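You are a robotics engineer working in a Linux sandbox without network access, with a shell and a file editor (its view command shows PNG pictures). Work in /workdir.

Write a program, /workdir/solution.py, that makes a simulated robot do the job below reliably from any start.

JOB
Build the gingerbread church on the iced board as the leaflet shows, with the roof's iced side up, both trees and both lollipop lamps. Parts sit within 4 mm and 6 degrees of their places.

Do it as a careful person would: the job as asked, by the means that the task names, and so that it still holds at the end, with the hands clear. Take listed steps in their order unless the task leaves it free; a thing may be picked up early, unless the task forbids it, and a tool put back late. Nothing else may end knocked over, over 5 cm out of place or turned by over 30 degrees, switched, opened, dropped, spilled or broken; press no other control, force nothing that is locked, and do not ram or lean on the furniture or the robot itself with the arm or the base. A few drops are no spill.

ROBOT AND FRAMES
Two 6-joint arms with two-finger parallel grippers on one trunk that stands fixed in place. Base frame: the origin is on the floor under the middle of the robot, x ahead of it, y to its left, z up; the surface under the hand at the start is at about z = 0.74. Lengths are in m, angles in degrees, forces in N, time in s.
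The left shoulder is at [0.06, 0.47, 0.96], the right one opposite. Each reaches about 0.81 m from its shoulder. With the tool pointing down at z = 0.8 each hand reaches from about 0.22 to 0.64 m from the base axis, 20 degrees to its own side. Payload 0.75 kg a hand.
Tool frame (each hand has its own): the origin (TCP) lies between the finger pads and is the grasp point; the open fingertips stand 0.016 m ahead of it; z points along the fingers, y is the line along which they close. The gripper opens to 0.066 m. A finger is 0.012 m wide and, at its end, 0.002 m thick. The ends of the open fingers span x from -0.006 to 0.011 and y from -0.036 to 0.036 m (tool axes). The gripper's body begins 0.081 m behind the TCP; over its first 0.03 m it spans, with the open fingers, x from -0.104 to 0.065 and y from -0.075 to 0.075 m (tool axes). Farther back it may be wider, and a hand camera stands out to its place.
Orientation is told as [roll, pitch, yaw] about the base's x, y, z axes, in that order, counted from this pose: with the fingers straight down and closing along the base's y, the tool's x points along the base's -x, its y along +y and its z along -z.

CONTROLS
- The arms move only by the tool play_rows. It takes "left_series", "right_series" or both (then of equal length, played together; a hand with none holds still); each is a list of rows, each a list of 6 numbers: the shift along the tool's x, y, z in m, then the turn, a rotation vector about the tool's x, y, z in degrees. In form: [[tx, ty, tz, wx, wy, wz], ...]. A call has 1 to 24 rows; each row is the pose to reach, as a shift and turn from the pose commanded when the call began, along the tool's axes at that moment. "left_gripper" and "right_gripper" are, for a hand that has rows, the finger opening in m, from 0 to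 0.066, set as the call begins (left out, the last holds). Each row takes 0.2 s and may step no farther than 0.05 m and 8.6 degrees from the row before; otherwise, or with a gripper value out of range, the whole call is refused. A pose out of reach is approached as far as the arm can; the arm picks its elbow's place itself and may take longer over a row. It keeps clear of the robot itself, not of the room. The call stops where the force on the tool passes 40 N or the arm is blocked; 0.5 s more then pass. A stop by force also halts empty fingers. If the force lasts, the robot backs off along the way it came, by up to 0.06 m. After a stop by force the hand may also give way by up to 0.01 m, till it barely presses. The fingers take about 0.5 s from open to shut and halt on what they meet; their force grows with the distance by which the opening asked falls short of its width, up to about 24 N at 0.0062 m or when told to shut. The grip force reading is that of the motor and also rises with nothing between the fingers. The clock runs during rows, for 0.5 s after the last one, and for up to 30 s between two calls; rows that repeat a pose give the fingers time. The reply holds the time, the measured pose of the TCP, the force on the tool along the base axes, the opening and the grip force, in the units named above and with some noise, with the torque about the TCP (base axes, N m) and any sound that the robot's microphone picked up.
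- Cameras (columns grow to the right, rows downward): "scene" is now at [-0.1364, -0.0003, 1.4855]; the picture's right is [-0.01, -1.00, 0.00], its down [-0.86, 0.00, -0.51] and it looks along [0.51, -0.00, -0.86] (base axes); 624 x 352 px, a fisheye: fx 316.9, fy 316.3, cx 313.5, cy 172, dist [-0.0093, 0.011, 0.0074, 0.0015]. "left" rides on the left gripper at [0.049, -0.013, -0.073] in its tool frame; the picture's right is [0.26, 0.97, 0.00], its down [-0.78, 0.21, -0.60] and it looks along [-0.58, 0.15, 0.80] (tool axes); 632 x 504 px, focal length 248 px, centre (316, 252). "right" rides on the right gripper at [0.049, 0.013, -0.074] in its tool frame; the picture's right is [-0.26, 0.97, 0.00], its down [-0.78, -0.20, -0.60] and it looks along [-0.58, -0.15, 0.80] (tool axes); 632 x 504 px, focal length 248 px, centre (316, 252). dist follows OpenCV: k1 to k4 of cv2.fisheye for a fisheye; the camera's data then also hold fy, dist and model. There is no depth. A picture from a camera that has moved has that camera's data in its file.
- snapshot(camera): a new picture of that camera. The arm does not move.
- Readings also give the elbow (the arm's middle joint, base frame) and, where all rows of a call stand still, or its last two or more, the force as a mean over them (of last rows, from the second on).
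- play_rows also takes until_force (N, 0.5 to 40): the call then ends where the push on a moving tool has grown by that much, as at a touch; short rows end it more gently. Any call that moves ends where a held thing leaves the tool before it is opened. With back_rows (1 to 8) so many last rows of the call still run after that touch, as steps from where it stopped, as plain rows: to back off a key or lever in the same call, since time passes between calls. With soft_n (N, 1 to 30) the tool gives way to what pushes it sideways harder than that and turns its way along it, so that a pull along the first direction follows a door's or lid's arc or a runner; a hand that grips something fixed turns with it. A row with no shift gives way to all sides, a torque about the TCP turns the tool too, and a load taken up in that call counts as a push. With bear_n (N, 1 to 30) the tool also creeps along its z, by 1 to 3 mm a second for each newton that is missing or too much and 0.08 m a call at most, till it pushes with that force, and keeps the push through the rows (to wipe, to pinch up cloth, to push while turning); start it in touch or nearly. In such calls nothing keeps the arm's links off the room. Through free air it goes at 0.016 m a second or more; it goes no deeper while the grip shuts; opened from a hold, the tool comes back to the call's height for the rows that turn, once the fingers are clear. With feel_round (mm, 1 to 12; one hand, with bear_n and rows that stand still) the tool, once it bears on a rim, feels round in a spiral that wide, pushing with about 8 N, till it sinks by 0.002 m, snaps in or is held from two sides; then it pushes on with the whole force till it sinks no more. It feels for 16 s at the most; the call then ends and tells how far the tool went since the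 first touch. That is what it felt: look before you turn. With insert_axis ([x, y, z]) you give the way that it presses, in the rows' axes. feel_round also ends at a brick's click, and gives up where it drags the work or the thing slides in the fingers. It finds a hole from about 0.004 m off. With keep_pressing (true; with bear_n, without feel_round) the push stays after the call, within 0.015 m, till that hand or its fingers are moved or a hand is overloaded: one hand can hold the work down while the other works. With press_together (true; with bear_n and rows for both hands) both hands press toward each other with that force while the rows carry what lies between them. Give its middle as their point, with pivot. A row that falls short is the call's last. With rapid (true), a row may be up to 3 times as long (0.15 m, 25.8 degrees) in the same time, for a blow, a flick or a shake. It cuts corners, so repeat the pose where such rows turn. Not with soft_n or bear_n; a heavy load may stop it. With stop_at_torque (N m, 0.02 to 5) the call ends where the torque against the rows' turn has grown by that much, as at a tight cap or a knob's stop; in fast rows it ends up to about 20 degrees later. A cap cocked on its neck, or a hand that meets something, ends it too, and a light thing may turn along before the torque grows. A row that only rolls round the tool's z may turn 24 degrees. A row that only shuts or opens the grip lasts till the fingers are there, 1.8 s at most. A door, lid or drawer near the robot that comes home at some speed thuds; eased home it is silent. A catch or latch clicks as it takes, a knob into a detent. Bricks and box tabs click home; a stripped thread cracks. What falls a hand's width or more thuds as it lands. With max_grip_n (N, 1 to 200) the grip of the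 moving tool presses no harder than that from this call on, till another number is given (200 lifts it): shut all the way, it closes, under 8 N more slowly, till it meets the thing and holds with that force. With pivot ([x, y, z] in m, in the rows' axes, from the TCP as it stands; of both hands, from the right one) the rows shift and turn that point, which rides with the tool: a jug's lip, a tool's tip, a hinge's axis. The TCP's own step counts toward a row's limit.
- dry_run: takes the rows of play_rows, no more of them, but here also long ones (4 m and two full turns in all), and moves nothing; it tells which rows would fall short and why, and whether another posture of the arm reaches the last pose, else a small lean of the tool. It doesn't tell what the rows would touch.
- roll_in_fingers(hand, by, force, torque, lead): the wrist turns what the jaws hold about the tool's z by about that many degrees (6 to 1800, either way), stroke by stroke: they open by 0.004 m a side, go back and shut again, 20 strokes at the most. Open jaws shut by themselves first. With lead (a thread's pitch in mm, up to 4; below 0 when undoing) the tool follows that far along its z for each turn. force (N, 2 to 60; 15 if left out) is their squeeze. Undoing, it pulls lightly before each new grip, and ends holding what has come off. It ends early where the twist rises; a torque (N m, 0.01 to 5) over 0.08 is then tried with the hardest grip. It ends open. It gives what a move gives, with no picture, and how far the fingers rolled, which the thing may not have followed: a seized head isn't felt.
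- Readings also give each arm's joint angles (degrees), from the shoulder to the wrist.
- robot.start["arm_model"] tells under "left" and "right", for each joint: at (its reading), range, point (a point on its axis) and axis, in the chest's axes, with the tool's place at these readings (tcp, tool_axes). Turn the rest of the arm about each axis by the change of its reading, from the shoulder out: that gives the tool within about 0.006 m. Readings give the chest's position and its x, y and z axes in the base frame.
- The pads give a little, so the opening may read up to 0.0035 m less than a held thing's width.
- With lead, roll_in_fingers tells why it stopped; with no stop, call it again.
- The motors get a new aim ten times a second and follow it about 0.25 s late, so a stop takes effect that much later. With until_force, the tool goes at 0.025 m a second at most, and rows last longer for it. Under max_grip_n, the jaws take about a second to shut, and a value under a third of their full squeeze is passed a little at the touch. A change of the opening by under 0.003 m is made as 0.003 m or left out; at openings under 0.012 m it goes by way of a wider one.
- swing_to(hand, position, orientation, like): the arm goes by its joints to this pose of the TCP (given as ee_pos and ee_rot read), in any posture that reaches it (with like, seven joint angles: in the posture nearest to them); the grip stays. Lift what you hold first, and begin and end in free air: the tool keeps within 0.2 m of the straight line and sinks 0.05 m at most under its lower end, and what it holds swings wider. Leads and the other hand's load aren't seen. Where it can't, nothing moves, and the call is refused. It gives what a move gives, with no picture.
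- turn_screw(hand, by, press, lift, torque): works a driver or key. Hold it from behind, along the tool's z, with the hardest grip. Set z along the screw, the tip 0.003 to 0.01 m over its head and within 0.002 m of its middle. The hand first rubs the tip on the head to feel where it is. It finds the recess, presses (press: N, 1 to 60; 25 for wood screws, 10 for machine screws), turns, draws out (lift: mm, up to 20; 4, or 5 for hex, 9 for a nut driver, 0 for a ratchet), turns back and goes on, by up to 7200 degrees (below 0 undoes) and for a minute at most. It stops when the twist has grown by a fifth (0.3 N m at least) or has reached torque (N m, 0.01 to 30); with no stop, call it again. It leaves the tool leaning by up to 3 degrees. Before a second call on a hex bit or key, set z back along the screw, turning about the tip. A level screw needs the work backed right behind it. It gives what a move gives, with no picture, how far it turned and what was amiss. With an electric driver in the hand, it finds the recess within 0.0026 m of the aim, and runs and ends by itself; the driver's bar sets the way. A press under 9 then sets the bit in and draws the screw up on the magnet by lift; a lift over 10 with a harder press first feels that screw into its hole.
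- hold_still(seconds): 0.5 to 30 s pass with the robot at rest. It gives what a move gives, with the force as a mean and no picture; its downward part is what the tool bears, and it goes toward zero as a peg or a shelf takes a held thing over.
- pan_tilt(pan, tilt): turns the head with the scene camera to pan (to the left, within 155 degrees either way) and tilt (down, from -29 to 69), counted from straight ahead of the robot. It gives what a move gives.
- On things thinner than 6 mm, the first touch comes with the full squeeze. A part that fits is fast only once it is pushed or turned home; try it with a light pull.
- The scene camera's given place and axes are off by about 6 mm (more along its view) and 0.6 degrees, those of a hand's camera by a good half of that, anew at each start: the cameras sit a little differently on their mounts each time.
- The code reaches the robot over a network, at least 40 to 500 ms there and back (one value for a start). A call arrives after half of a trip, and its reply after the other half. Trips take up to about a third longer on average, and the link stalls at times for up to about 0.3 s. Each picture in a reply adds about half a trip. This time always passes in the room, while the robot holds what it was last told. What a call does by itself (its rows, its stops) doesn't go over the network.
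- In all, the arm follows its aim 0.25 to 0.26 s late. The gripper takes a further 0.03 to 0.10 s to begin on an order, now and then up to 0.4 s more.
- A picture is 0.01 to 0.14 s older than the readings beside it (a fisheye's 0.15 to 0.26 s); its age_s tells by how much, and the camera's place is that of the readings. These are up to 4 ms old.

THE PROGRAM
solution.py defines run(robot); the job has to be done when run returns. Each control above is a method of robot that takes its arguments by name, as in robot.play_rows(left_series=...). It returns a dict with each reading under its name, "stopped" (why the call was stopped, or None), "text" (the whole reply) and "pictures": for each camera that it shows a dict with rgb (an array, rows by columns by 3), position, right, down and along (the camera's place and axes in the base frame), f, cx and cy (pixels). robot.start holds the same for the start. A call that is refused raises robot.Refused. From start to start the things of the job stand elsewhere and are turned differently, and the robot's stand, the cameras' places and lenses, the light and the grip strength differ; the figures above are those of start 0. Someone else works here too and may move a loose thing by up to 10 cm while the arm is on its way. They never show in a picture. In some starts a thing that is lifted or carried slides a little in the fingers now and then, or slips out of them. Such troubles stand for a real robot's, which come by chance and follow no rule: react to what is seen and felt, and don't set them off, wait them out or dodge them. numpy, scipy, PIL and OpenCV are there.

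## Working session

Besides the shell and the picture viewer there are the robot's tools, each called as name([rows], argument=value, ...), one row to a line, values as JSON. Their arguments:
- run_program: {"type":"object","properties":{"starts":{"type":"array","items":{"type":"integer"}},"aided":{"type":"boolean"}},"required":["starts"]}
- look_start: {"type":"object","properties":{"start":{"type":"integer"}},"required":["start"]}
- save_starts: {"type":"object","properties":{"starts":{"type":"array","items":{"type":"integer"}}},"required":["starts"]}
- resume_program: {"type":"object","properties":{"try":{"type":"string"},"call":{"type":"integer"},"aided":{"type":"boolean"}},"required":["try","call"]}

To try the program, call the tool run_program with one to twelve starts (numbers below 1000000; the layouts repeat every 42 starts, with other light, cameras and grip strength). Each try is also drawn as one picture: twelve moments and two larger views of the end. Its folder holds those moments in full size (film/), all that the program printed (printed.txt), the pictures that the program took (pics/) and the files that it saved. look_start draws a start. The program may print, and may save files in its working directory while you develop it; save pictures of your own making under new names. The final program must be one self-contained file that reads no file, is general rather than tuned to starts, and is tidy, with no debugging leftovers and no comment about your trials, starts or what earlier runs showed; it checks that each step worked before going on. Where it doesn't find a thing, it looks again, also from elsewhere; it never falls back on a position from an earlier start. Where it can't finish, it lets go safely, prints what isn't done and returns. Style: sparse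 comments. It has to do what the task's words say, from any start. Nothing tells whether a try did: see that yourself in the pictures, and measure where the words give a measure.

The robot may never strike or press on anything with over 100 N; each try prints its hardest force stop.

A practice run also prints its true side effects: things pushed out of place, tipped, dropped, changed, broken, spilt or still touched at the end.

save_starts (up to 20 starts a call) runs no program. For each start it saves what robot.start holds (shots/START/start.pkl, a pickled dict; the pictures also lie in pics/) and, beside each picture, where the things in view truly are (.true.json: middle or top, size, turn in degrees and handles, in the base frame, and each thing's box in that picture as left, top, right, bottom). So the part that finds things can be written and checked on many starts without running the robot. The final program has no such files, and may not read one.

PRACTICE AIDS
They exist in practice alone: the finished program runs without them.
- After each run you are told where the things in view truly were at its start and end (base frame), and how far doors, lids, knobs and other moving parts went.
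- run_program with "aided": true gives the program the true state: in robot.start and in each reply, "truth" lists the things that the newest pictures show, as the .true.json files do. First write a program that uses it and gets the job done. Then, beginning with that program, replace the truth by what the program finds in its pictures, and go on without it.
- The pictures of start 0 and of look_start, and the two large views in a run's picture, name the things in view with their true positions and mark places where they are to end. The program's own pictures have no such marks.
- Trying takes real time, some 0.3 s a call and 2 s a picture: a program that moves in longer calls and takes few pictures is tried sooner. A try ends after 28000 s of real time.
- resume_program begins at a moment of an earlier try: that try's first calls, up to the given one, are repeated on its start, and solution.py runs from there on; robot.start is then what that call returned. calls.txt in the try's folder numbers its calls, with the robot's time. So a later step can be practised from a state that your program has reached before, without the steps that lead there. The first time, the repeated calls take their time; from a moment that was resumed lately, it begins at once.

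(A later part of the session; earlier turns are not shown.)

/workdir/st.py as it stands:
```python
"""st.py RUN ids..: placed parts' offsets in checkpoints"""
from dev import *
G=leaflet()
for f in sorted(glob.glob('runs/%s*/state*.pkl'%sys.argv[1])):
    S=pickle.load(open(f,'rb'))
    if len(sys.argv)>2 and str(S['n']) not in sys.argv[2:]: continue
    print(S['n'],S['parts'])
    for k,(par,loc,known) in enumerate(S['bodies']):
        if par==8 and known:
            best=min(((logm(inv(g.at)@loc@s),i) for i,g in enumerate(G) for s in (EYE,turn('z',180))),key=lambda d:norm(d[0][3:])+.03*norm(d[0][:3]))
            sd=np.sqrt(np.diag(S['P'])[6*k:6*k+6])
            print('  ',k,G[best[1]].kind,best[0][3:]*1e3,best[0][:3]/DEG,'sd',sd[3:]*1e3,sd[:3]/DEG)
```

```bash
cd /workdir && cat src/e_world.py && cat src/b_shapes.py
```

```text
# ---------------------------------------------------------------- the estimate of where everything is

def spread(degrees, mm):
    return np.r_[np.ones(3) * degrees * DEG, np.ones(3) * mm * MM]


def level(degrees, mm, tilt=0.05, height=0.1):
    """The spread of a thing that rests on a level top."""
    return spread((tilt, tilt, degrees), (mm, mm, height))


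class Body:
    """Something with a pose relative to its parent, and six places in the world's covariance."""

    def __init__(self, world, kind, parent, local, sigma, shape=None):
        self.kind, self.parent, self.local, self.shape = kind, parent, local, shape or SHAPES.get(kind)
        self.slot = slice(6 * len(world.bodies), 6 * len(world.bodies) + 6)
        self.known, self.fit, self.seen, self.strikes = True, 0.0, 0, 0
        world.bodies.append(self)
        world.P = np.pad(world.P, (0, 6))
        world.loosen(self, sigma)

    @property
    def pose(self):
        return self.parent.pose @ self.local if self.parent else self.local

    @property
    def middle(self):
        return apply(self.pose, self.shape.middle)

    def twists(self):
        return adjoint(self.pose)

    def nudged(self, local, step):
        return local @ expm(step)


class Joints(Body):
    """The tool pose as read, corrected by an offset per joint (kept in `local`)."""

    def __init__(self, world, side):
        super().__init__(world, 'joints', None, np.zeros(6), np.repeat([0.9, 3.5], 3) * DEG)
        self.side, self.q = side, np.zeros(6)

    @property
    def pose(self):
        return forward(self.side, self.q + self.local)

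    def twists(self):
        return joint_twists(self.side, self.q + self.local)

    def nudged(self, local, step):
        return local + step


class World:
    """A Kalman filter over all poses, updated by fitting the shapes' edges to pictures."""

    MODEL_ERROR, FAIR, GOOD = spread(0.08, 0.12), 0.35, 0.5

    def __init__(self):
        self.bodies, self.hands, self.P = [], [], np.zeros((0, 0))

    def loosen(self, body, sigma, frame=None):
        """Adds a spread, given in the body's own axes or in those of the pose `frame`."""
        A = np.diag(sigma) if frame is None else adjoint(inv(body.pose) @ frame) * sigma
        self.P[body.slot, body.slot] += A @ A.T

    def save(self):
        return self.P.copy(), [(b.parent, b.local, b.known) for b in self.bodies]

    def load(self, saved):
        self.P = saved[0].copy()
        for b, state in zip(self.bodies, saved[1]):
            b.parent, b.local, b.known = state

    def attach(self, body, parent, T, sigma, frame=None):
        """Forgets what was known of the body and puts it at the pose T."""
        body.parent, body.local, body.known = parent, inv(parent.pose) @ T if parent else T, True
        self.P[body.slot], self.P[:, body.slot] = 0, 0
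        self.loosen(body, sigma, frame)

    def fade(self, body, keep, sigma):
        body.local = expm(keep * logm(body.local))
        self.P[body.slot] *= keep
        self.P[:, body.slot] *= keep
        self.loosen(body, sigma * np.sqrt(1 - keep ** 2))

    def jacobian(self, body):
        J = np.zeros((6, len(self.P)))
        while body:
            J[:, body.slot], body = body.twists(), body.parent
        return J

    def covariance(self, body, seen_from):
        """Of the body's pose relative to another body, in its own axes."""
        J = adjoint(inv(body.pose)) @ (self.jacobian(body) - self.jacobian(seen_from))
        return J @ self.P @ J.T

    def placed(self, without=()):
        return [(b.shape, b.pose) for b in self.bodies if b.shape and b.known and b not in without]

    def scenery(self, eye):
        robot = [(s, T) for hand in self.hands for s, T in hand.placed() if s is not PALM_SHAPE or apart(T, eye)[0] > 120]
        return Scenery(self.placed() + robot, eye[:3, 3])

    def outlines(self, picture, camera, bodies, span):
        eye = camera.pose
        scenery = self.scenery(eye)
        found = {b: Outline(b.shape, b.pose, picture, eye, scenery) for b in bodies}
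        found = {b: o for b, o in found.items() if len(o.hue) >= 10}
        for o in found.values() if span else ():
            o.search(picture, span)
        return found

    def doubt(self, body, camera, outline):
        """How far, in pixels, the outline may lie from where it is expected."""
        J = outline.jacobian @ (self.jacobian(body) - self.jacobian(camera))
        return np.percentile(np.sqrt(np.abs(dot(J @ self.P, J))), 90)

    def absorb(self, picture, camera, bodies):
        """Updates by the sure bodies first, then by the others, leaving out those that don't fit."""
        for b in self.bodies:
            b.fit, b.seen = 0.0, 0
        waiting = [b for b in bodies if b.known]
        while found := self.outlines(picture, camera, waiting, 0):
            sure, saved = [b for b, o in found.items() if self.doubt(b, camera, o) < 3.5], self.save()
            group, least = (sure, self.FAIR) if sure else (list(found), self.GOOD - 0.05)
            guess = None if sure else self.coarse_step(picture, camera, group)
            while group:
                self.update(picture, camera, group, guess=guess)
                if all(b.fit > least for b in group):
                    break
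                self.load(saved)
                group = [b for b in group if b.fit > least]
            waiting = [b for b in found if b not in (sure or group or found)]

    def agreement(self):
        """How well the last picture fitted as a whole."""
        return sum(b.fit * b.seen for b in self.bodies) / (sum(b.seen for b in self.bodies) + 10)

    def overlap(self, body, T):
        """How deep, in mm, the body at the pose T would be in its parent or in what else stands on that."""
        others = [b for b in self.bodies if body.parent in (b, b.parent) and b is not body and b.shape and b.known]
        return -min((min(b.shape.clearance(body.shape.skin, inv(b.pose) @ T, 1), body.shape.clearance(b.shape.skin, inv(T) @ b.pose, 1))
                     for b in others if body.parent), default=0)

    def refit(self, picture, camera, body, sigma, frame):
        """Looks farther afield for a body that doesn't fit; keeps the result only if it is possible and clearly better."""
        saved, before = self.save(), (body.fit, body.seen)
        for scale in (0.4, 1, 2):
            self.loosen(body, scale * sigma, frame)
            self.update(picture, camera, [body], guess=self.coarse_step(picture, camera, [body]))
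            if body.fit > max(self.GOOD, before[0] + 0.12) and body.seen > 0.5 * before[1] and self.overlap(body, body.pose) < 1.6:
                return
            self.load(saved)
        body.fit, body.seen = before

    def update(self, picture, camera, bodies, spans=(7, 3), guess=None):
        """Fits the bodies' edges; `guess` is a first step for the whole state. Returns the outlines used."""
        before = [b.local for b in self.bodies]
        step, P, found = np.zeros(len(self.P)) if guess is None else guess, self.P, {}
        for span in spans:
            self.restore(before, step)
            found = self.outlines(picture, camera, bodies, span)
            if not found:
                break
            G = np.concatenate([self.jacobian(b) - self.jacobian(camera) for b in found])
            prior, start = G @ self.P @ G.T, (G @ step).reshape(-1, 6)
            blocks = [slice(6 * k, 6 * k + 6) for k in range(len(found))]
            widths = []
            for (b, o), k in zip(found.items(), blocks):
                A = adjoint(moved(EYE, b.middle)) * self.MODEL_ERROR
                prior[k, k] += A @ A.T
                widths.append(np.clip(1.5 * np.sqrt(dot(o.jacobian @ prior[k, k], o.jacobian)), 0.9, span / 2))
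            twist = start
            for relax in (1, 1, 0.7, 0.5, 0.35, 0.2, 0) if span > 3 else (1, 0.5, 0, 0):
                H, g = np.zeros_like(prior), np.zeros(len(prior))
                for (b, o), k, width, t, t0 in zip(found.items(), blocks, widths, twist, start):
                    sigma = 0.9 + relax * (width - 0.9)
                    target, o.weight = o.match(o.jacobian @ (t - t0), sigma)
                    weighted = o.jacobian.T * (o.weight * o.trust / sigma ** 2)
                    H[k, k], g[k] = weighted @ o.jacobian, weighted @ (target + o.jacobian @ t0)
                gain = np.linalg.solve(np.eye(len(g)) + H @ prior, np.c_[g, H])
                twist = (prior @ gain[:, 0]).reshape(-1, 6)
            PG = self.P @ G.T
            step, P = PG @ gain[:, 0], self.P - PG @ gain[:, 1:] @ PG.T
        self.restore(before, step)
        self.P = (P + P.T) / 2
        for b in bodies:
            b.fit, b.seen = (found[b].quality(), len(found[b].hue)) if b in found else (0.0, 0)
        return found

    def restore(self, locals_, step):
        for b, local in zip(self.bodies, locals_):
            b.local = b.nudged(local, step[b.slot])

    def coarse_step(self, picture, camera, bodies):
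        """Draws states from the spread and homes in on those in which the outlines have their hues inside only."""
        found, rng = self.outlines(picture, camera, bodies, 0), np.random.default_rng(0)
        samples = [(b, o, k) for b, o in found.items() for k in np.nonzero(o.behind != o.hue)[0]]
        if len(samples) < 10:
            return None
        samples = [samples[k] for k in rng.choice(len(samples), 260, p=share([len(o.hue) ** -0.5 for _, o, _ in samples]))]
        X, normal, hue = (np.array([getattr(o, name)[k] for _, o, k in samples]) for name in ('X', 'normal', 'hue'))
        values, vectors = np.linalg.eigh(self.P)
        root = vectors * np.sqrt(np.maximum(values, 0))
        twists = {b: ((self.jacobian(b) - self.jacobian(camera)) @ root).T for b in found}
        moves = np.concatenate([np.cross(twists[b][:, :3], o.X[k]) + twists[b][:, 3:] for b, o, k in samples], axis=1)
        modes = np.linalg.eigh(moves @ moves.T)[1][:, -min(6 * len(found), 9):].T
        moves, best = (modes @ moves).astype(np.float32), np.zeros((1, len(modes)))
        wide = int(np.clip(max(self.doubt(b, camera, o) for b, o in found.items()) / 5, 2.5, 6))
        for scale, blur, count in ((1.2, wide + 0.5, 700 * wide), (0.4, wide + 0.5, 400 * wide), (0.25, 2.5, 800),
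                                   (0.15, 1.5, 600), (0.08, 1.5, 400), (0.05, 1, 300)):
            z = np.r_[best, best[rng.integers(len(best), size=count)] + scale * rng.standard_normal((count, len(modes)))]
            pixels, out = picture.pixels(camera.pose, X + (z @ moves).reshape(len(z), -1, 3)), (1 + 0.6 * blur) * normal
            score = picture.hue_at(pixels - out, hue, blur) - picture.hue_at(pixels + out, hue, blur)
            best = z[np.argsort(0.002 * dot(z, z) - score.mean(1))[:12]]
        return root @ (best[0] @ modes)


# ---------------------------------------------------------------- the kit (mm; plates stand on their origin, along x)

def mirrored(half):
    return half + [(-x, z) for x, z in half[::-1] if x]


def cookie(half, hue=BROWN):
    return Shape().plate(mirrored(half), 5.85, hue).done()


TIERS = [(25.9, 0), (25.9, 9.5), (18, 26), (21.8, 26), (13.4, 44), (16.4, 44)]
GABLE_U, NAVE_U, TOWER_U, AXIS_V = (-8.9, 101.1), 46.1, -73.9, 31.3
TREE_U, LAMP_U, FRONT_V = (21.1, 99.1), (-108.9, -50.9), -66.7
RACK_PITCH = (0, 66, 134, 200)


def board_shape():
    s = Shape().box((280, 215, 10), BLUE, shift(z=-10))
    s.samples = []
    channels = [(shift(u, AXIS_V) @ turn('z', 90), np.arange(-4, 5) * 7.08, 66.7) for u in GABLE_U]
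    channels += [(shift(TOWER_U + u, AXIS_V) @ turn('z', 90), np.arange(-1.5, 2) * 6.9, 37.75) for u in (-20, 20)]
    channels += [(shift(u, FRONT_V), (-18.3, -10.7, 10.7, 18.3), 29.7) for u in TREE_U]
    for (at, beads, stop), e in itertools.product(channels, (1, -1)):
        s.bead((3.1, 5.15, 6), WHITE, at @ shift(e * stop, 0, 1.9))
        for x in beads:
            s.bead((4.67, 3.14, 6.1), WHITE, at @ shift(x, e * 6.6, 1.7))
    for u in LAMP_U:
        s.lathe([(9, 0), (9, 12.7), (4, 12.7)], WHITE, shift(u, FRONT_V))
    return s.done()


def tray_shape(x0, x1, y0, y1, racks, holders, cradles=()):
    s = Shape().box((x1 - x0, y1 - y0, 8), WOOD, shift((x0 + x1) / 2, (y0 + y1) / 2, -8))
    s.samples = []
    for (x, y, height), e in itertools.product(racks, (1, -1)):
        s.box((44.5, 5.6, height), WOOD, shift(x, y + e * 6.6), step=3)
    for x, y, radius, height in holders:
        s.lathe([(radius, 0), (radius, height), (4, height)], WOOD, shift(x, y))
    for x, y in cradles:
        s.box((8, 24, 12), WOOD, shift(x, y), step=30)
    return s.done()


def cap_shape():
    s = Shape().box((58, 58, 5), BROWN).box((32, 32, 6), BROWN, shift(z=-6))
    a = np.linspace(-45, 225, 19) * DEG
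    s.lathe(np.c_[23.5 + 3.3 * np.cos(a), 8.3 + 4.7 * np.sin(a)], WHITE, solid=False)
    for k in range(12):
        corners = list(itertools.product((-2.2, 2.2), (-6, 6), (5, 11)))
        s.add_solid(np.r_[np.eye(3), -np.eye(3)], corners, WHITE, turn('z', 30 * k) @ shift(23.2))
    return s.done()


SHAPES = {
    'gable': cookie([(63, 0), (63, 61.7), (60.5, 64.2), (54.3, 57.6), (43.7, 68), (43.7, 33.6), (36.3, 33.6), (36.3, 75.5),
                     (0, 111.8)]),
    'nave wall': cookie([(51.3, 0), (51.3, 34.5), (58.7, 34.5), (58.7, 0), (69.9, 0), (69.9, 65.8)]),
    'lower tower wall': cookie([(33.9, 0), (33.9, 124.9), (23.7, 124.9), (23.7, 62), (16.3, 62), (16.3, 124.9)]),
    'upper tower wall': cookie([(16.3, 0), (16.3, 63), (23.7, 63), (23.7, 0), (33.9, 0), (33.9, 124.9)]),
    'roof panel': cookie([(72.9, 0), (72.9, 73.9)]),
    'lower tree half': cookie(TIERS + [(8, 61.7), (3.7, 61.7), (3.7, 33.6)], GREEN),
    'upper tree half': cookie([(3.7, 34.5), (3.7, 0)] + TIERS + [(0, 73.7)], GREEN),
    'cap': cap_shape(),
    'candy cane': Shape().lathe([(0, -65), (5.9, -65), (5.9, 65), (0, 65)], RED).done(),
    'spire': Shape().lathe([(0, 0), (19.6, 0), (19.6, 12.5), (8.8, 67.5)], WAFFLE)
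                    .lathe([(0, 67.5), (8.5, 67.5), (8.5, 80.5), (4, 80.5)], WHITE).done(),
    'cross': Shape().plate(mirrored([(4.1, 0), (4.1, 19.3), (13.8, 19.3), (13.8, 27.6), (4.1, 27.6), (4.1, 37.7)]), 6.3,
                           YELLOW, step=1.5).done(),
    'lollipop': Shape().lathe([(0, 0), (2.05, 0), (2.05, 48)], WHITE)
                       .lathe([(0, 48), (4.9, 48), (8.9, 52), (8.9, 64), (4, 69), (0, 69)], YELLOW, step=1.5).done(),
    'board': board_shape(),
    'left tray': tray_shape(-247, 79.6, -30, 230, [(0, y, 11.3) for y in RACK_PITCH] + [(-170, y, 11.3) for y in (134, 200)],
                            [(-210, 0, 10, 20), (-145, 0, 10, 20)], [(-215, 66), (-125, 66)]),
    'right tray': tray_shape(-280, 44.6, -230, 30, [(x, -y, h) for y in RACK_PITCH for x, h in ((0, 20.3), (-115, 11.4))],
                             [(-230, -185, 9.5, 12)]),
}


# ---------------------------------------------------------------- the robot (mm; sections z, x0, x1, y0, y1)

FINGER = [(-76, -20, 20, 5, 29), (-52, -28, 31, 5, 29), (-40, -25, 22, 3, 27), (0, -8, 12, 0, 9), (15.7, -1.5, 8.5, 0, 2.6)]
PALM = [[(-112, -23, 23, -77, 77), (-73, -23, 23, -77, 77)], [(-96, 23, 66, -17, 17), (-76, 23, 66, -17, 17)],
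        [(-140, -116, -20, -32, 32), (-90, -104, -20, -28, 28)], [(-205, -32, 32, -32, 32), (-112, -50, 36, -34, 34)]]


def robot_part(*stacks):
    """A shape with a skin of points (x, y, z, padding) for clearance checks, denser toward the fingertips."""
    s, skin = Shape(), []
    for sections in stacks:
        s.taper(sections, BLACK)
        z, table = sections[-1][0], np.array(sections, float)
        while z >= sections[0][0]:
            gap = 4.5 if -12 < z < 20 else 9 if -70 < z < 20 else 20
            x0, x1, y0, y1 = (np.interp(z, table[:, 0], table[:, k]) for k in range(1, 5))
            xs, ys = (np.linspace(a, b, int(np.ceil((b - a) / gap)) + 1) for a, b in ((x0, x1), (y0, y1)))
            skin += [(x, y, z, 0.45 * (gap - 4.5)) for x in xs for y in ys if x in (x0, x1) or y in (y0, y1) or z == table[-1, 0]]
            z -= gap
    s.done().skin = np.array(skin) * MM
    return s


def link_part(start, end, radius):
    s = Shape().taper([(p[1], p[0] - radius, p[0] + radius, -radius, radius) for p in (start, end)], BLACK).done()
    s.skin = np.array([(x, 0, z, 1.25 * radius) for x, z in np.linspace(start, end, 9)]) * MM
    return s


FINGERS = robot_part(FINGER), robot_part([(z, x0, x1, -y1, -y0) for z, x0, x1, y0, y1 in FINGER])
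PALM_SHAPE, UPPER_ARM_SHAPE, FOREARM_SHAPE = robot_part(*PALM), link_part((0, 0), (10, 320), 32), link_part((0, -10), (0, 315), 30)


def gripper(tool, opening):
    return [(PALM_SHAPE, tool), (FINGERS[0], tool @ shift(y=opening / 2)), (FINGERS[1], tool @ shift(y=-opening / 2))]


@functools.cache
def gripper_skin(opening):
    return np.concatenate([placed_skin(s.skin, T) for s, T in gripper(EYE, opening)])
```

```bash
cd /workdir && cat dbg.py && cat mk.py && cat lg.sh
```

```text
import pickle, time, traceback, base64, zlib, sys
LOG = open('log.txt', 'w')
STOP_AFTER, STATE, SKIP = 99, None, ()
#OPTIONS
np.set_printoptions(suppress=True, linewidth=220, precision=2)


class Tap:
    def __init__(s, robot):
        s.robot, s.start, s.Refused, s.n, s.truth, s.clock, s.t0 = robot, robot.start, robot.Refused, 0, [], 0, time.time()

    def __getattr__(s, name):
        def call(**k):
            s.n += 1
            r = getattr(s.robot, name)(**k)
            s.truth, s.clock = r.get('truth', s.truth) if name == 'snapshot' else s.truth, r.get('clock', s.clock)
            if r['stopped'] or 'sound' in r or 'out of reach' in r['text']:
                say('!!', name, r['stopped'], r.get('sound'), [l for l in r['text'].split('\n') if not l.startswith(('left_', 'right_', 'chest', 'head', 'clock', 'left joints', 'right joints'))], r['left_ee_pos'], r['right_ee_pos'])
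            return r
        return call


def say(*a):
    print('%4d %5.0f %4.0f' % (TAP.n, TAP.clock, time.time() - TAP.t0), *a, file=LOG, flush=True)


def six(T):
    d = logm(T)
    return '[%5.1f %5.1f %5.1f mm %5.1f %5.1f %5.1f deg]' % (*d[3:] / MM, *d[:3] / DEG)


def traced(name, show):
    inner = getattr(Builder, name)

    def outer(s, *a, **k):
        t = time.time()
        try:
            r = inner(s, *a, **k)
        except Failed as e:
            say('FAILED in', name, e)
            raise
        text = show(s, r, *a, **k)
        if text:
            say(name, text, '(%.1fs)' % (time.time() - t) if time.time() - t > 4 else '')
        return r
    setattr(Builder, name, outer)


def show_look(s, picture, hand, *a, **k):
    if picture is None:
        return 'REJECTED %.2f' % s.world.agreement()
    seen = [b for b in s.things if b.seen]
    found = s.world.outlines(picture, hand.camera, seen, 3)
    im = cv2.resize(np.clip(picture.rgb, 0, 255).astype(np.uint8), None, fx=2, fy=2, interpolation=cv2.INTER_CUBIC)
    for o in found.values():
        for p, w in zip(o.pixels, o.match(np.zeros(len(o.hue)), 0.9)[1]):
            cv2.circle(im, tuple(((p * 2 + .5) * 16).round().astype(int)), 14, (0, 255, 255) if w > .4 else (255, 0, 255), -1, cv2.LINE_AA, 4)
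    cv2.imwrite('v%04d.jpg' % TAP.n, im[::-1, ::-1, ::-1], [cv2.IMWRITE_JPEG_QUALITY, 80])
    short = lambda b: ''.join(w[:2] for w in b.kind.split()) + str(s.things.index(b))
    return hand.side[0] + ' ' + ' '.join('%s:%.0f/%d' % (short(b), 100 * b.fit, b.seen) for b in seen)


def true_error(s, b):
    d = [(np.array(t['centre']) - b.middle, t.get('tilt'), t['yaw']) for t in TAP.truth if t['name'].split()[-1] == b.kind.split()[-1]]
    d = min(d, key=lambda x: norm(x[0])) if d else None
    return '%s tilt %s yaw %s' % ((d[0] / MM).round(1), d[1], d[2]) if d and norm(d[0]) < 0.05 else '-'


def checkpoint(s):
    W, ix = s.world, lambda b: None if b is None else s.world.bodies.index(b)
    state = dict(n=TAP.n, P=W.P, bodies=[(ix(b.parent), b.local, b.known) for b in W.bodies], parts=[ix(g.part) for g in ALL_GOALS],
                 hands=[({k: v for k, v in vars(h).items() if isinstance(v, (np.ndarray, int, float))}, ix(h.held), h.joints.q) for h in s.hands],
                 own={k: v for k, v in vars(s).items() if k in ('gains', 'leaflet_anchor', 'surveyed')},
                 start={**{k: v for k, v in TAP.start.items() if '_ee_' in k}, 'pictures': {c: {**p, 'rgb': p['rgb'].shape} if not isinstance(p['rgb'], tuple) else p for c, p in TAP.start['pictures'].items()}})
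    for p in state['start']['pictures'].values():
        p['rgb'] = p['rgb'] if isinstance(p['rgb'], tuple) else p['rgb'].shape
    pickle.dump(state, open('state%04d.pkl' % TAP.n, 'wb'))
    say('checkpoint', TAP.n)


def restore(s, state):
    W = s.world
    W.P, TAP.n = state['P'], state['n']
    for b, (parent, local, known) in zip(W.bodies, state['bodies']):
        b.parent, b.local, b.known = None if parent is None else W.bodies[parent], local, known
    for g, k in zip(ALL_GOALS, state['parts']):
        g.part = None if k is None else W.bodies[k]
    for h, (values, held, q) in zip(s.hands, state['hands']):
        vars(h).update({k: v for k, v in values.items() if np.shape(v) == np.shape(getattr(h, k))})
        h.held, h.joints.q = None if held is None else W.bodies[held], q
    vars(s).update(state['own'])


def show_line(s, ok, hand, T, *a, **k):
    e = pose((hand.tool.pose @ inv(T))[:3, :3], (hand.tool.pose - T)[:3, 3])
    extra = ''
    if hand.held and getattr(s, 'now', None):
        goal, release = s.now
        want = goal.target(s.board, 0)
        got = hand.held.pose @ inv(release)
        B = s.board.pose
        extra = 'part ' + six(pose(B[:3, :3].T @ got[:3, :3] @ want[:3, :3].T @ B[:3, :3], B[:3, :3].T @ (got - want)[:3, 3]))
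    return '%s off %s f %s %s' % (hand.side[0], six(e), np.array(s.reply[hand.side + '_ft_force']), extra)


inner_seat, inner_install = Builder.seat, Builder.install


def seat(s, goal, hand, release, **k):
    s.now = goal, release
    try:
        return inner_seat(s, goal, hand, release, **k)
    finally:
        s.now = None


def install(s, goal):
    k = ALL_GOALS.index(goal)
    if k >= STOP_AFTER:
        raise SystemExit
    checkpoint(s)
    say('=====', k, goal.kind)
    inner_install(s, goal)
    if goal.part:
        say('placed', k, goal.kind, six(inv(goal.at) @ goal.part.local), 'true-est', true_error(s, goal.part))


Builder.seat, Builder.install = seat, install
traced('look', show_look)
traced('line', show_line)
traced('grip', lambda s, r, hand, opening, *a, **k: '%s %s -> %.1f' % (hand.side[0], opening, hand.opening))
traced('hunt', lambda s, r, b, *a, **k: '%s %s %.2f %s %s' % (b.kind, b.middle.round(3) * 1000, b.fit, b.pose[:3, 2], true_error(s, b)) if r else '')
traced('plan', lambda s, r, part, goal: ' > '.join('%s %s dir %s' % (h.side[0], (G[:3, 3] / MM).round(0), G[:3, 2]) for h, G, w, at in r[0]) + ' release ' + six(r[1]))
traced('take', lambda s, r, hand, part, G, w: '%s %s' % (part.kind, six(inv(G) @ inv(part.local))))
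traced('survey', lambda s, r: ' '.join('\n   %s %s %s' % (h.side, h.joints.local / DEG, six(inv(h.mount) @ h.camera.local)) for h in s.hands) + ' '.join('\n   %s %s %s' % (b.kind, b.known, b.middle.round(4) * 1000) for b in [s.board] + s.parts[-4:]))
traced('confirm', lambda s, r, b, *a, **k: '%s %s true-est %s' % (b.kind, r, true_error(s, b)))
traced('straighten', lambda s, r, g: '%s %s' % (g.kind, six(inv(g.at) @ g.part.local)))
traced('anchor', lambda s, r, h, q: '%s adrift %s off %s' % (h.side, h.adrift, (h.joints.q - q) / DEG))
traced('inspect', lambda s, r: 'done')
traced('seat', lambda s, r, *a, **k: '')
traced('lose', lambda s, r, b: b.kind)
traced('search', lambda s, r, b: b.kind)
traced('measure_held', lambda s, r, hand, *a, **k: '%s in hand %s true-est %s' % (hand.held.kind, six(inv(hand.held.local)), true_error(s, hand.held)))
traced('carry', lambda s, r, *a: '')
traced('close_on', lambda s, r, *a: '')
traced('uncertainty', lambda s, r, e: '%.2f' % r)
traced('draw_board_near', lambda s, r: '%s %.1f' % (s.board.pose[:3, 3] * 1000, heading(s.board.pose)))


inner_follow, MOVES = Motion.follow, []


def follow(s, hand, path, *a, **k):
    q0 = hand.joints.q.copy()
    inner_follow(s, hand, path, *a, **k)
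    MOVES.append((TAP.n, hand.side, q0, np.array(path) - hand.joints.local, hand.command.copy(), hand.joints.q.copy(), hand.held and hand.held.kind))


Motion.follow = follow


def run(robot):
    global TAP, ALL_GOALS
    TAP = Tap(robot)
    state = STATE and pickle.loads(zlib.decompress(base64.b64decode(STATE)))
    if state:
        TAP.start = {**state['start'], 'pictures': {c: {**p, 'rgb': np.zeros(p['rgb'], np.uint8)} for c, p in state['start']['pictures'].items()}}
    builder = Builder(TAP)
    ALL_GOALS = list(builder.goals)
    builder.goals = [g for k, g in enumerate(ALL_GOALS) if k not in SKIP]
    try:
        if state:
            restore(builder, state)
            builder.survey = builder.draw_board_near = lambda: None
        try:
            builder.build()
        except Failed as e:
            print('Giving up:', e)
        builder.finish()
        for k, g in enumerate(ALL_GOALS):
            if g.part:
                say('final', k, g.kind, six(inv(g.at) @ g.part.local), 'miss %.2f' % g.miss())
        if TAP.truth:
            for name in ('scene', 'left', 'right'):
                TAP.snapshot(camera=name)
                say('truth', name, TAP.truth)
    except SystemExit:
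        pass
    except Exception:
        say(traceback.format_exc())
        print(traceback.format_exc()[-600:])
    pickle.dump(MOVES, open('moves.pkl', 'wb'))
    say('end', [h.joints.local / DEG for h in builder.hands])
    print('calls', TAP.n, 'real %.0f s' % (time.time() - TAP.t0), 'cpu %.0f' % time.process_time())
"""mk.py [stop=N] [state=runs/X/stateNNNN.pkl] [skip=1,2] [extra=file]: builds solution.py with the debug layer."""
import glob,sys,base64,zlib
o=dict(a.split('=') for a in sys.argv[1:]);t=''
if 'stop' in o: t+='STOP_AFTER = %s\n'%o['stop']
if 'skip' in o: t+='SKIP = (%s,)\n'%o['skip']
if 'state' in o: t+='STATE = %r\n'%base64.b64encode(zlib.compress(open(o['state'],'rb').read())).decode()
src=''.join(open(f).read() for f in sorted(glob.glob('/workdir/src/*.py')))+'\n\n'+open('/workdir/dbg.py').read().replace('#OPTIONS\n',t)
if 'extra' in o: src+='\n\n'+open(o['extra']).read()
open('/workdir/solution.py','w').write(src);compile(src,'solution.py','exec')
#!/bin/bash
# lg.sh RUN from to : compact log; K=regex of bodies to keep in look lines
awk -v a=${2:-0} -v b=${3:-99999} '$1>=a && $1<=b' runs/$1/log.txt | grep -v uncertainty | sed -E 's/ +/ /g; s/^ ?([0-9]+) [0-9]+ [0-9]+/\1/; s/\[ /[/g' | python3 -c "
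import sys,re,os
K=os.environ.get('K')
for l in sys.stdin:
    l=l.rstrip()
    if K and ' look ' in l: l=' '.join(w for w in l.split() if ':' not in w or re.match(K,w))
    l=re.sub(r'(-?\d+\.\d) (-?\d+\.\d) (-?\d+\.\d) deg\] f',r'] f',l).replace(' mm ]',']')
    print(l[:int(os.environ.get('W',150))])"
```

```bash
cd /workdir && cat ed.py && python3 st.py 032 2>&1 | tail -30; ls runs | tail -12
```

```text
"""Small editing helper: with Ed('j') as e: e.rep(a,b); e.cut(a,b,new)"""
import glob
class Ed:
    def __init__(s,k): s.f=k if '.' in k else glob.glob('/workdir/src/%s_*.py'%k)[0]; s.s=open(s.f).read()
    def __enter__(s): return s
    def __exit__(s,t,*a):
        if t is None: open(s.f,'w').write(s.s)
    def rep(s,a,b):
        assert s.s.count(a)==1,(s.s.count(a),a); s.s=s.s.replace(a,b)
    def cut(s,a,b,new):
        i=s.s.index(a); j=s.s.index(b,i) if b else len(s.s); s.s=s.s[:i]+new+s.s[j:]
   15 roof panel [ 4.57  3.22 -1.8 ] [ 0.35 -0.15 -0.16] sd [0.18 0.17 0.22] [0.24 0.18 0.11]
   16 roof panel [-14.2   -3.55   9.12] [-6.51  0.08 -9.95] sd [0.69 0.83 0.9 ] [0.97 0.62 0.63]
   17 candy cane [10.    6.89  2.65] [-0.51  0.4   0.97] sd [0.17 0.11 0.15] [0.11 0.19 4.13]
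   18 lower tower wall [-0.68 -0.   -0.25] [ 0.14 -0.01 -0.49] sd [0.08 0.08 0.08] [0.05 0.05 0.06]
   19 lower tower wall [-0.31 -0.26 -0.67] [-0.29 -0.09  0.49] sd [0.08 0.1  0.1 ] [0.06 0.06 0.09]
   20 upper tower wall [-0.14 -1.24 -0.11] [-0.15  0.07 -0.74] sd [0.09 0.09 0.09] [0.06 0.05 0.09]
   21 upper tower wall [-0.46 -0.32 -0.21] [ 0.04  0.12 -0.79] sd [0.09 0.09 0.08] [0.06 0.05 0.08]
   22 lower tree half [ 0.22 -0.25 -0.72] [ 0.01  0.21 -0.34] sd [0.07 0.07 0.07] [0.09 0.09 0.11]
   23 lower tree half [ 0.08 -0.91 -0.88] [-0.11 -0.2   0.09] sd [0.06 0.07 0.08] [0.08 0.07 0.1 ]
   24 upper tree half [-0.88 -1.21 -0.97] [ 0.5  -0.21 -3.44] sd [0.06 0.07 0.08] [0.08 0.08 0.13]
   26 cross [-2.88  0.15  1.52] [ 0.35  0.15 -1.17] sd [0.11 0.14 0.09] [0.24 0.16 0.33]
   27 cap [-2.31 -0.89  0.84] [0.26 0.21 0.26] sd [0.06 0.07 0.07] [0.08 0.07 0.07]
   28 spire [-2.3  -0.1   1.63] [0.07 0.17 0.01] sd [0.09 0.1  0.08] [0.09 0.07 1.26]
1247 [None, 14, 11, None, 18, 19, 20, 21, 15, None, 27, None, 28, 26, 22, 23, 24, None, None, None]
   11 nave wall [-0.17 -0.71 -0.13] [-0.41 -0.13 -0.12] sd [0.06 0.06 0.08] [0.07 0.07 0.04]
   13 gable [  4.17   2.52 -10.39] [-4.22  2.15 -4.37] sd [0.85 0.62 0.73] [0.49 0.53 0.49]
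   14 gable [ 0.98  0.37 -0.46] [-0.23 -0.09  0.15] sd [0.1  0.11 0.12] [0.09 0.09 0.06]
   15 roof panel [ 4.61  3.19 -1.68] [ 0.33 -0.09 -0.12] sd [0.15 0.14 0.18] [0.19 0.14 0.09]
   16 roof panel [-14.29   9.36   7.98] [ 2.31 -0.07 -0.75] sd [0.5  0.32 0.23] [0.36 0.28 0.25]
   17 candy cane [9.87 6.71 2.64] [-0.4   0.31  1.31] sd [0.13 0.09 0.13] [0.08 0.13 3.91]
   18 lower tower wall [-0.68 -0.   -0.26] [ 0.13 -0.   -0.48] sd [0.08 0.08 0.07] [0.05 0.05 0.06]
   19 lower tower wall [-0.29 -0.2  -0.66] [-0.27 -0.1   0.52] sd [0.08 0.1  0.1 ] [0.06 0.05 0.09]
   20 upper tower wall [-0.17 -1.23 -0.11] [-0.13  0.07 -0.69] sd [0.09 0.09 0.09] [0.06 0.05 0.09]
   21 upper tower wall [-0.47 -0.32 -0.21] [ 0.05  0.12 -0.79] sd [0.09 0.09 0.08] [0.06 0.05 0.07]
   22 lower tree half [ 0.21 -0.27 -0.75] [ 0.03  0.21 -0.3 ] sd [0.07 0.07 0.07] [0.08 0.08 0.11]
   23 lower tree half [ 0.05 -0.93 -0.88] [-0.11 -0.2   0.12] sd [0.06 0.07 0.08] [0.08 0.07 0.1 ]
   24 upper tree half [-0.91 -1.22 -1.  ] [ 0.48 -0.2  -3.4 ] sd [0.06 0.07 0.08] [0.08 0.07 0.13]
   26 cross [-2.93  0.14  1.49] [ 0.36  0.15 -1.19] sd [0.11 0.14 0.09] [0.24 0.16 0.32]
   27 cap [-2.33 -0.89  0.83] [0.25 0.21 0.27] sd [0.06 0.07 0.06] [0.07 0.07 0.07]
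   28 spire [-2.33 -0.1   1.63] [0.07 0.16 0.04] sd [0.09 0.1  0.08] [0.09 0.07 1.26]
032_start11
032_start19
032_start2
032_start27
032_start32
032_start35
032_start5
033_start1
033_start35
034_start1
034_start35
035_start5
```

```bash
cd /workdir && cat src/g_routes.py && cat src/d_kin.py
```

```text
# ---------------------------------------------------------------- getting about

PLATFORM = Shape().box((500, 1400, 130), BLACK, shift(-45, 0, 705), step=900).done()
MAST = Shape().box((300, 400, 900), BLACK, shift(-180, 0, 800), step=900).done()
ARM_BASE = Shape().box((210, 210, 90), BLACK, shift(z=-135), step=900).box((110, 110, 70), BLACK, shift(z=-45), step=900).done()
TABLE_TOP = Shape().box((1000, 1800, 60), WOOD, shift(600, 0, 680), step=900).done()
LEAFLET = Shape().box((60, 520, 340), WHITE, shift(110, -220, -8) @ turn('y', 15) @ shift(30), step=900).done()
UNSEEN = Shape().box((400, 1400, 90), WOOD, shift(400, 0, 740), step=900).done()


class Routes(Motion):
    """Moves through free air around everything that is known."""

    def __init__(self, robot):
        super().__init__(robot)
        self.rng = np.random.default_rng(0)
        self.leaflet_anchor, self.surveyed = None, False

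    def home(self, hand):
        return inverse(hand.side, shift(370, 450 if hand.side == 'left' else -450, 1070) @ DOWN)[0]

    def obstacles(self, without=(), arms=(), extra=()):
        placed = self.world.placed(without) + [(PLATFORM, EYE), (MAST, EYE), (TABLE_TOP, EYE), *extra]
        placed += [(ARM_BASE, moved(EYE, SHOULDER[side])) for side in SIDES] + [s for hand in arms for s in hand.placed()]
        if self.leaflet_anchor is not None:
            placed.append((LEAFLET, self.leaflet_anchor))
        return Obstacles(placed + ([] if self.surveyed else [(UNSEEN, EYE)]))

    def route(self, hand, goal, margin):
        """Corners of a joint-space path; it may come as close as its two ends are only near them."""
        obstacles = self.obstacles([hand.held], [self.other(hand)])
        ends = [hand.q, goal]
        end_poses = [forward(hand.side, q) for q in ends]
        end_room = [obstacles.clearance(hand.skin(q), reach=margin) for q in ends]
        if end_room[1] < 0:
            return None

        def free(q):
            T = forward(hand.side, q)
            need = min(margin, *(room - 1.5 + 0.12 * max(sum(apart(T, E)) - 15, 0) for E, room in zip(end_poses, end_room)))
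            return obstacles.clearance(hand.skin(q), reach=margin) >= need - 0.01

        @functools.cache
        def passable(i, j):
            a, b = nodes[i], nodes[j]
            count = int(np.abs(b - a) @ [0.55, 0.55, 0.4, 0.25, 0.25, 0.12] / (16 * MM)) + 2
            return all(free(a + t * (b - a)) for t in self.rng.permutation(np.arange(1, count + 1) / count))

        vias = [moved(T @ shift(z=-back), [0, 0, up * MM] + inward * MM * unit(SHOULDER[hand.side] - T[:3, 3]))
                for T in end_poses for back, up, inward in ((0, 45, 0), (45, 0, 0), (30, 110, 30), (0, 200, 70), (110, 30, 30))]
        qs, margins = inverse(hand.side, np.array(vias))
        raised = [np.r_[a[0], a[1] - up * DEG, a[2], b[3:]] for a in ends for up, b in ((10, a), (30, ends[0]), (30, ends[1]))]
        nodes = ends + list(qs[margins > 0]) + raised + [self.home(hand)]
        for _ in range(3):
            Q = np.array(nodes) * [1, 1, 1, 0.5, 0.6, 0.35]
            lengths = norm(Q[:, None] - Q) + 0.12
            while True:
                before = shortest_path(lengths, indices=0, return_predecessors=True)[1]
                chain = [1]
                while before[chain[0]] >= 0:
                    chain.insert(0, int(before[chain[0]]))
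                bad = next((edge for edge in zip(chain, chain[1:]) if not passable(*edge)), None)
                if not bad:
                    break
                lengths[bad] = lengths[bad[::-1]] = 0
            if len(chain) > 1:
                return [nodes[k] for k in chain[1:]]
            mixes = [nodes[a] + (nodes[b] - nodes[a]) * self.rng.random(6) - [0, 0.3, 0, 0, 0, 0] * self.rng.random(6)
                     for a, b in self.rng.integers(len(nodes), size=(24, 2))]
            nodes += [q for q in np.clip(mixes, LOWEST, HIGHEST) if free(q)][:8]
        return None

    def travel(self, hand, goal, opening=None):
        """Moves to true joint angles if there is a free way."""
        present, hand.opening = hand.opening, opening or hand.opening
        corners = self.route(hand, goal, 22) or self.route(hand, goal, 10)
        hand.opening = present
        if corners:
            self.follow(hand, self.joint_path(hand, corners, 30 if hand.held else 42), opening=opening)
            if hand.adrift or apart(forward(hand.side, goal), forward(hand.side, hand.q))[0] > 8:
                self.anchor(hand, goal - hand.joints.local)
        return bool(corners)

    def go(self, hand, T, opening=None):
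        goal, margin = hand.solve(T)
        if margin < -3 or not self.travel(hand, goal, opening):
            raise Failed('no free way for the %s arm' % hand.side)

    def park(self, hand):
        if np.abs(hand.q - self.home(hand)).max() > 4 * DEG:
            self.go(hand, forward(hand.side, self.home(hand)))


# ---------------------------------------------------------------- arm kinematics

SHOULDER = {'left': np.array([0.06, 0.47, 0.96]), 'right': np.array([0.06, -0.47, 0.96])}
READING_SIGN = {'left': np.array([-1, 1, 1, -1, 1, -1]), 'right': np.ones(6)}
LOWEST, HIGHEST = np.array([-150, -95, 20, -168, 12, -168]) * DEG, np.array([150, 66, 172, 168, 121, 168]) * DEG
UPPER_ARM, BEND, FOREARM, WRIST = np.hypot(0.05955, 0.3), np.arctan2(0.05955, 0.3), 0.3, 0.1997
DOWN = np.diag([-1.0, 1, -1, 1])


def links(side, q):
    """The frame of each joint; the last one is the tool."""
    a = q / DEG
    waist = moved(turn('z', a[0]), SHOULDER[side])
    shoulder = waist @ turn('y', a[1])
    elbow = shoulder @ shift(59.55, 0, 300) @ turn('y', a[2])
    roll = elbow @ shift(z=FOREARM / MM) @ turn('z', a[3])
    wrist = roll @ turn('y', a[4])
    return waist, shoulder, elbow, roll, wrist, wrist @ turn('z', a[5]) @ shift(z=WRIST / MM)


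def forward(side, q):
    return links(side, q)[-1]


def joint_twists(side, q):
    return np.array([adjoint(T)[:, k] for T, k in zip(links(side, q), (2, 1, 1, 2, 1, 2))]).T


def weight_torques(side, q):
    """What the weights of upper arm, forearm and hand put on each joint, in kg m."""
    frames, twists = links(side, q), joint_twists(side, q)
    masses = (1, 0.8, (0.03, 0, 0.2)), (2, 0.8, (0, 0, 0.17)), (5, 1, (-0.015, 0, -0.11))
    return sum(mass * (np.arange(6) <= k) * (np.cross(twists[:3].T, apply(frames[k], np.array(at)))[:, 2] + twists[5])
               for k, mass, at in masses)


def inverse(side, T):
    """Joint angles for tool poses (any leading shape), and the margin in degrees to the nearest limit."""
    w = T[..., :3, 3] - WRIST * T[..., :3, 2] - SHOULDER[side]
    waist = np.arctan2(w[..., 1], w[..., 0])
    cosine = (dot(w, w) - UPPER_ARM ** 2 - FOREARM ** 2) / (2 * UPPER_ARM * FOREARM)
    fold = np.arccos(np.clip(cosine, -1, 1))
    slope = np.arctan2(norm(w[..., :2]), w[..., 2]) - np.arctan2(FOREARM * np.sin(fold), UPPER_ARM + FOREARM * np.cos(fold))
    c, s, cp, sp = np.cos(waist), np.sin(waist), np.cos(slope + fold), np.sin(slope + fold)
    M = np.stack([c * cp, s * cp, -sp, -s, c, 0 * c, c * sp, s * sp, cp], -1).reshape(c.shape + (3, 3)) @ T[..., :3, :3]
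    q = np.stack([waist, slope - BEND, fold + BEND, np.arctan2(M[..., 1, 2], M[..., 0, 2]),
                  np.arccos(np.clip(M[..., 2, 2], -1, 1)), np.arctan2(M[..., 2, 1], -M[..., 2, 0])], -1)
    return q, np.minimum(q - LOWEST, HIGHEST - q).min(-1) / DEG - 100 * np.maximum(cosine - 1, 0)


def read_tool(reply, side):
    roll, pitch, yaw = reply[side + '_ee_rot']
    return moved(turn('z', yaw) @ turn('y', pitch) @ turn('x', roll) @ DOWN, reply[side + '_ee_pos'])


def read_camera(data):
    u, _, v = np.linalg.svd(np.array([data['right'], data['down'], data['along']]).T)
    return pose(u @ v, data['position'])
```

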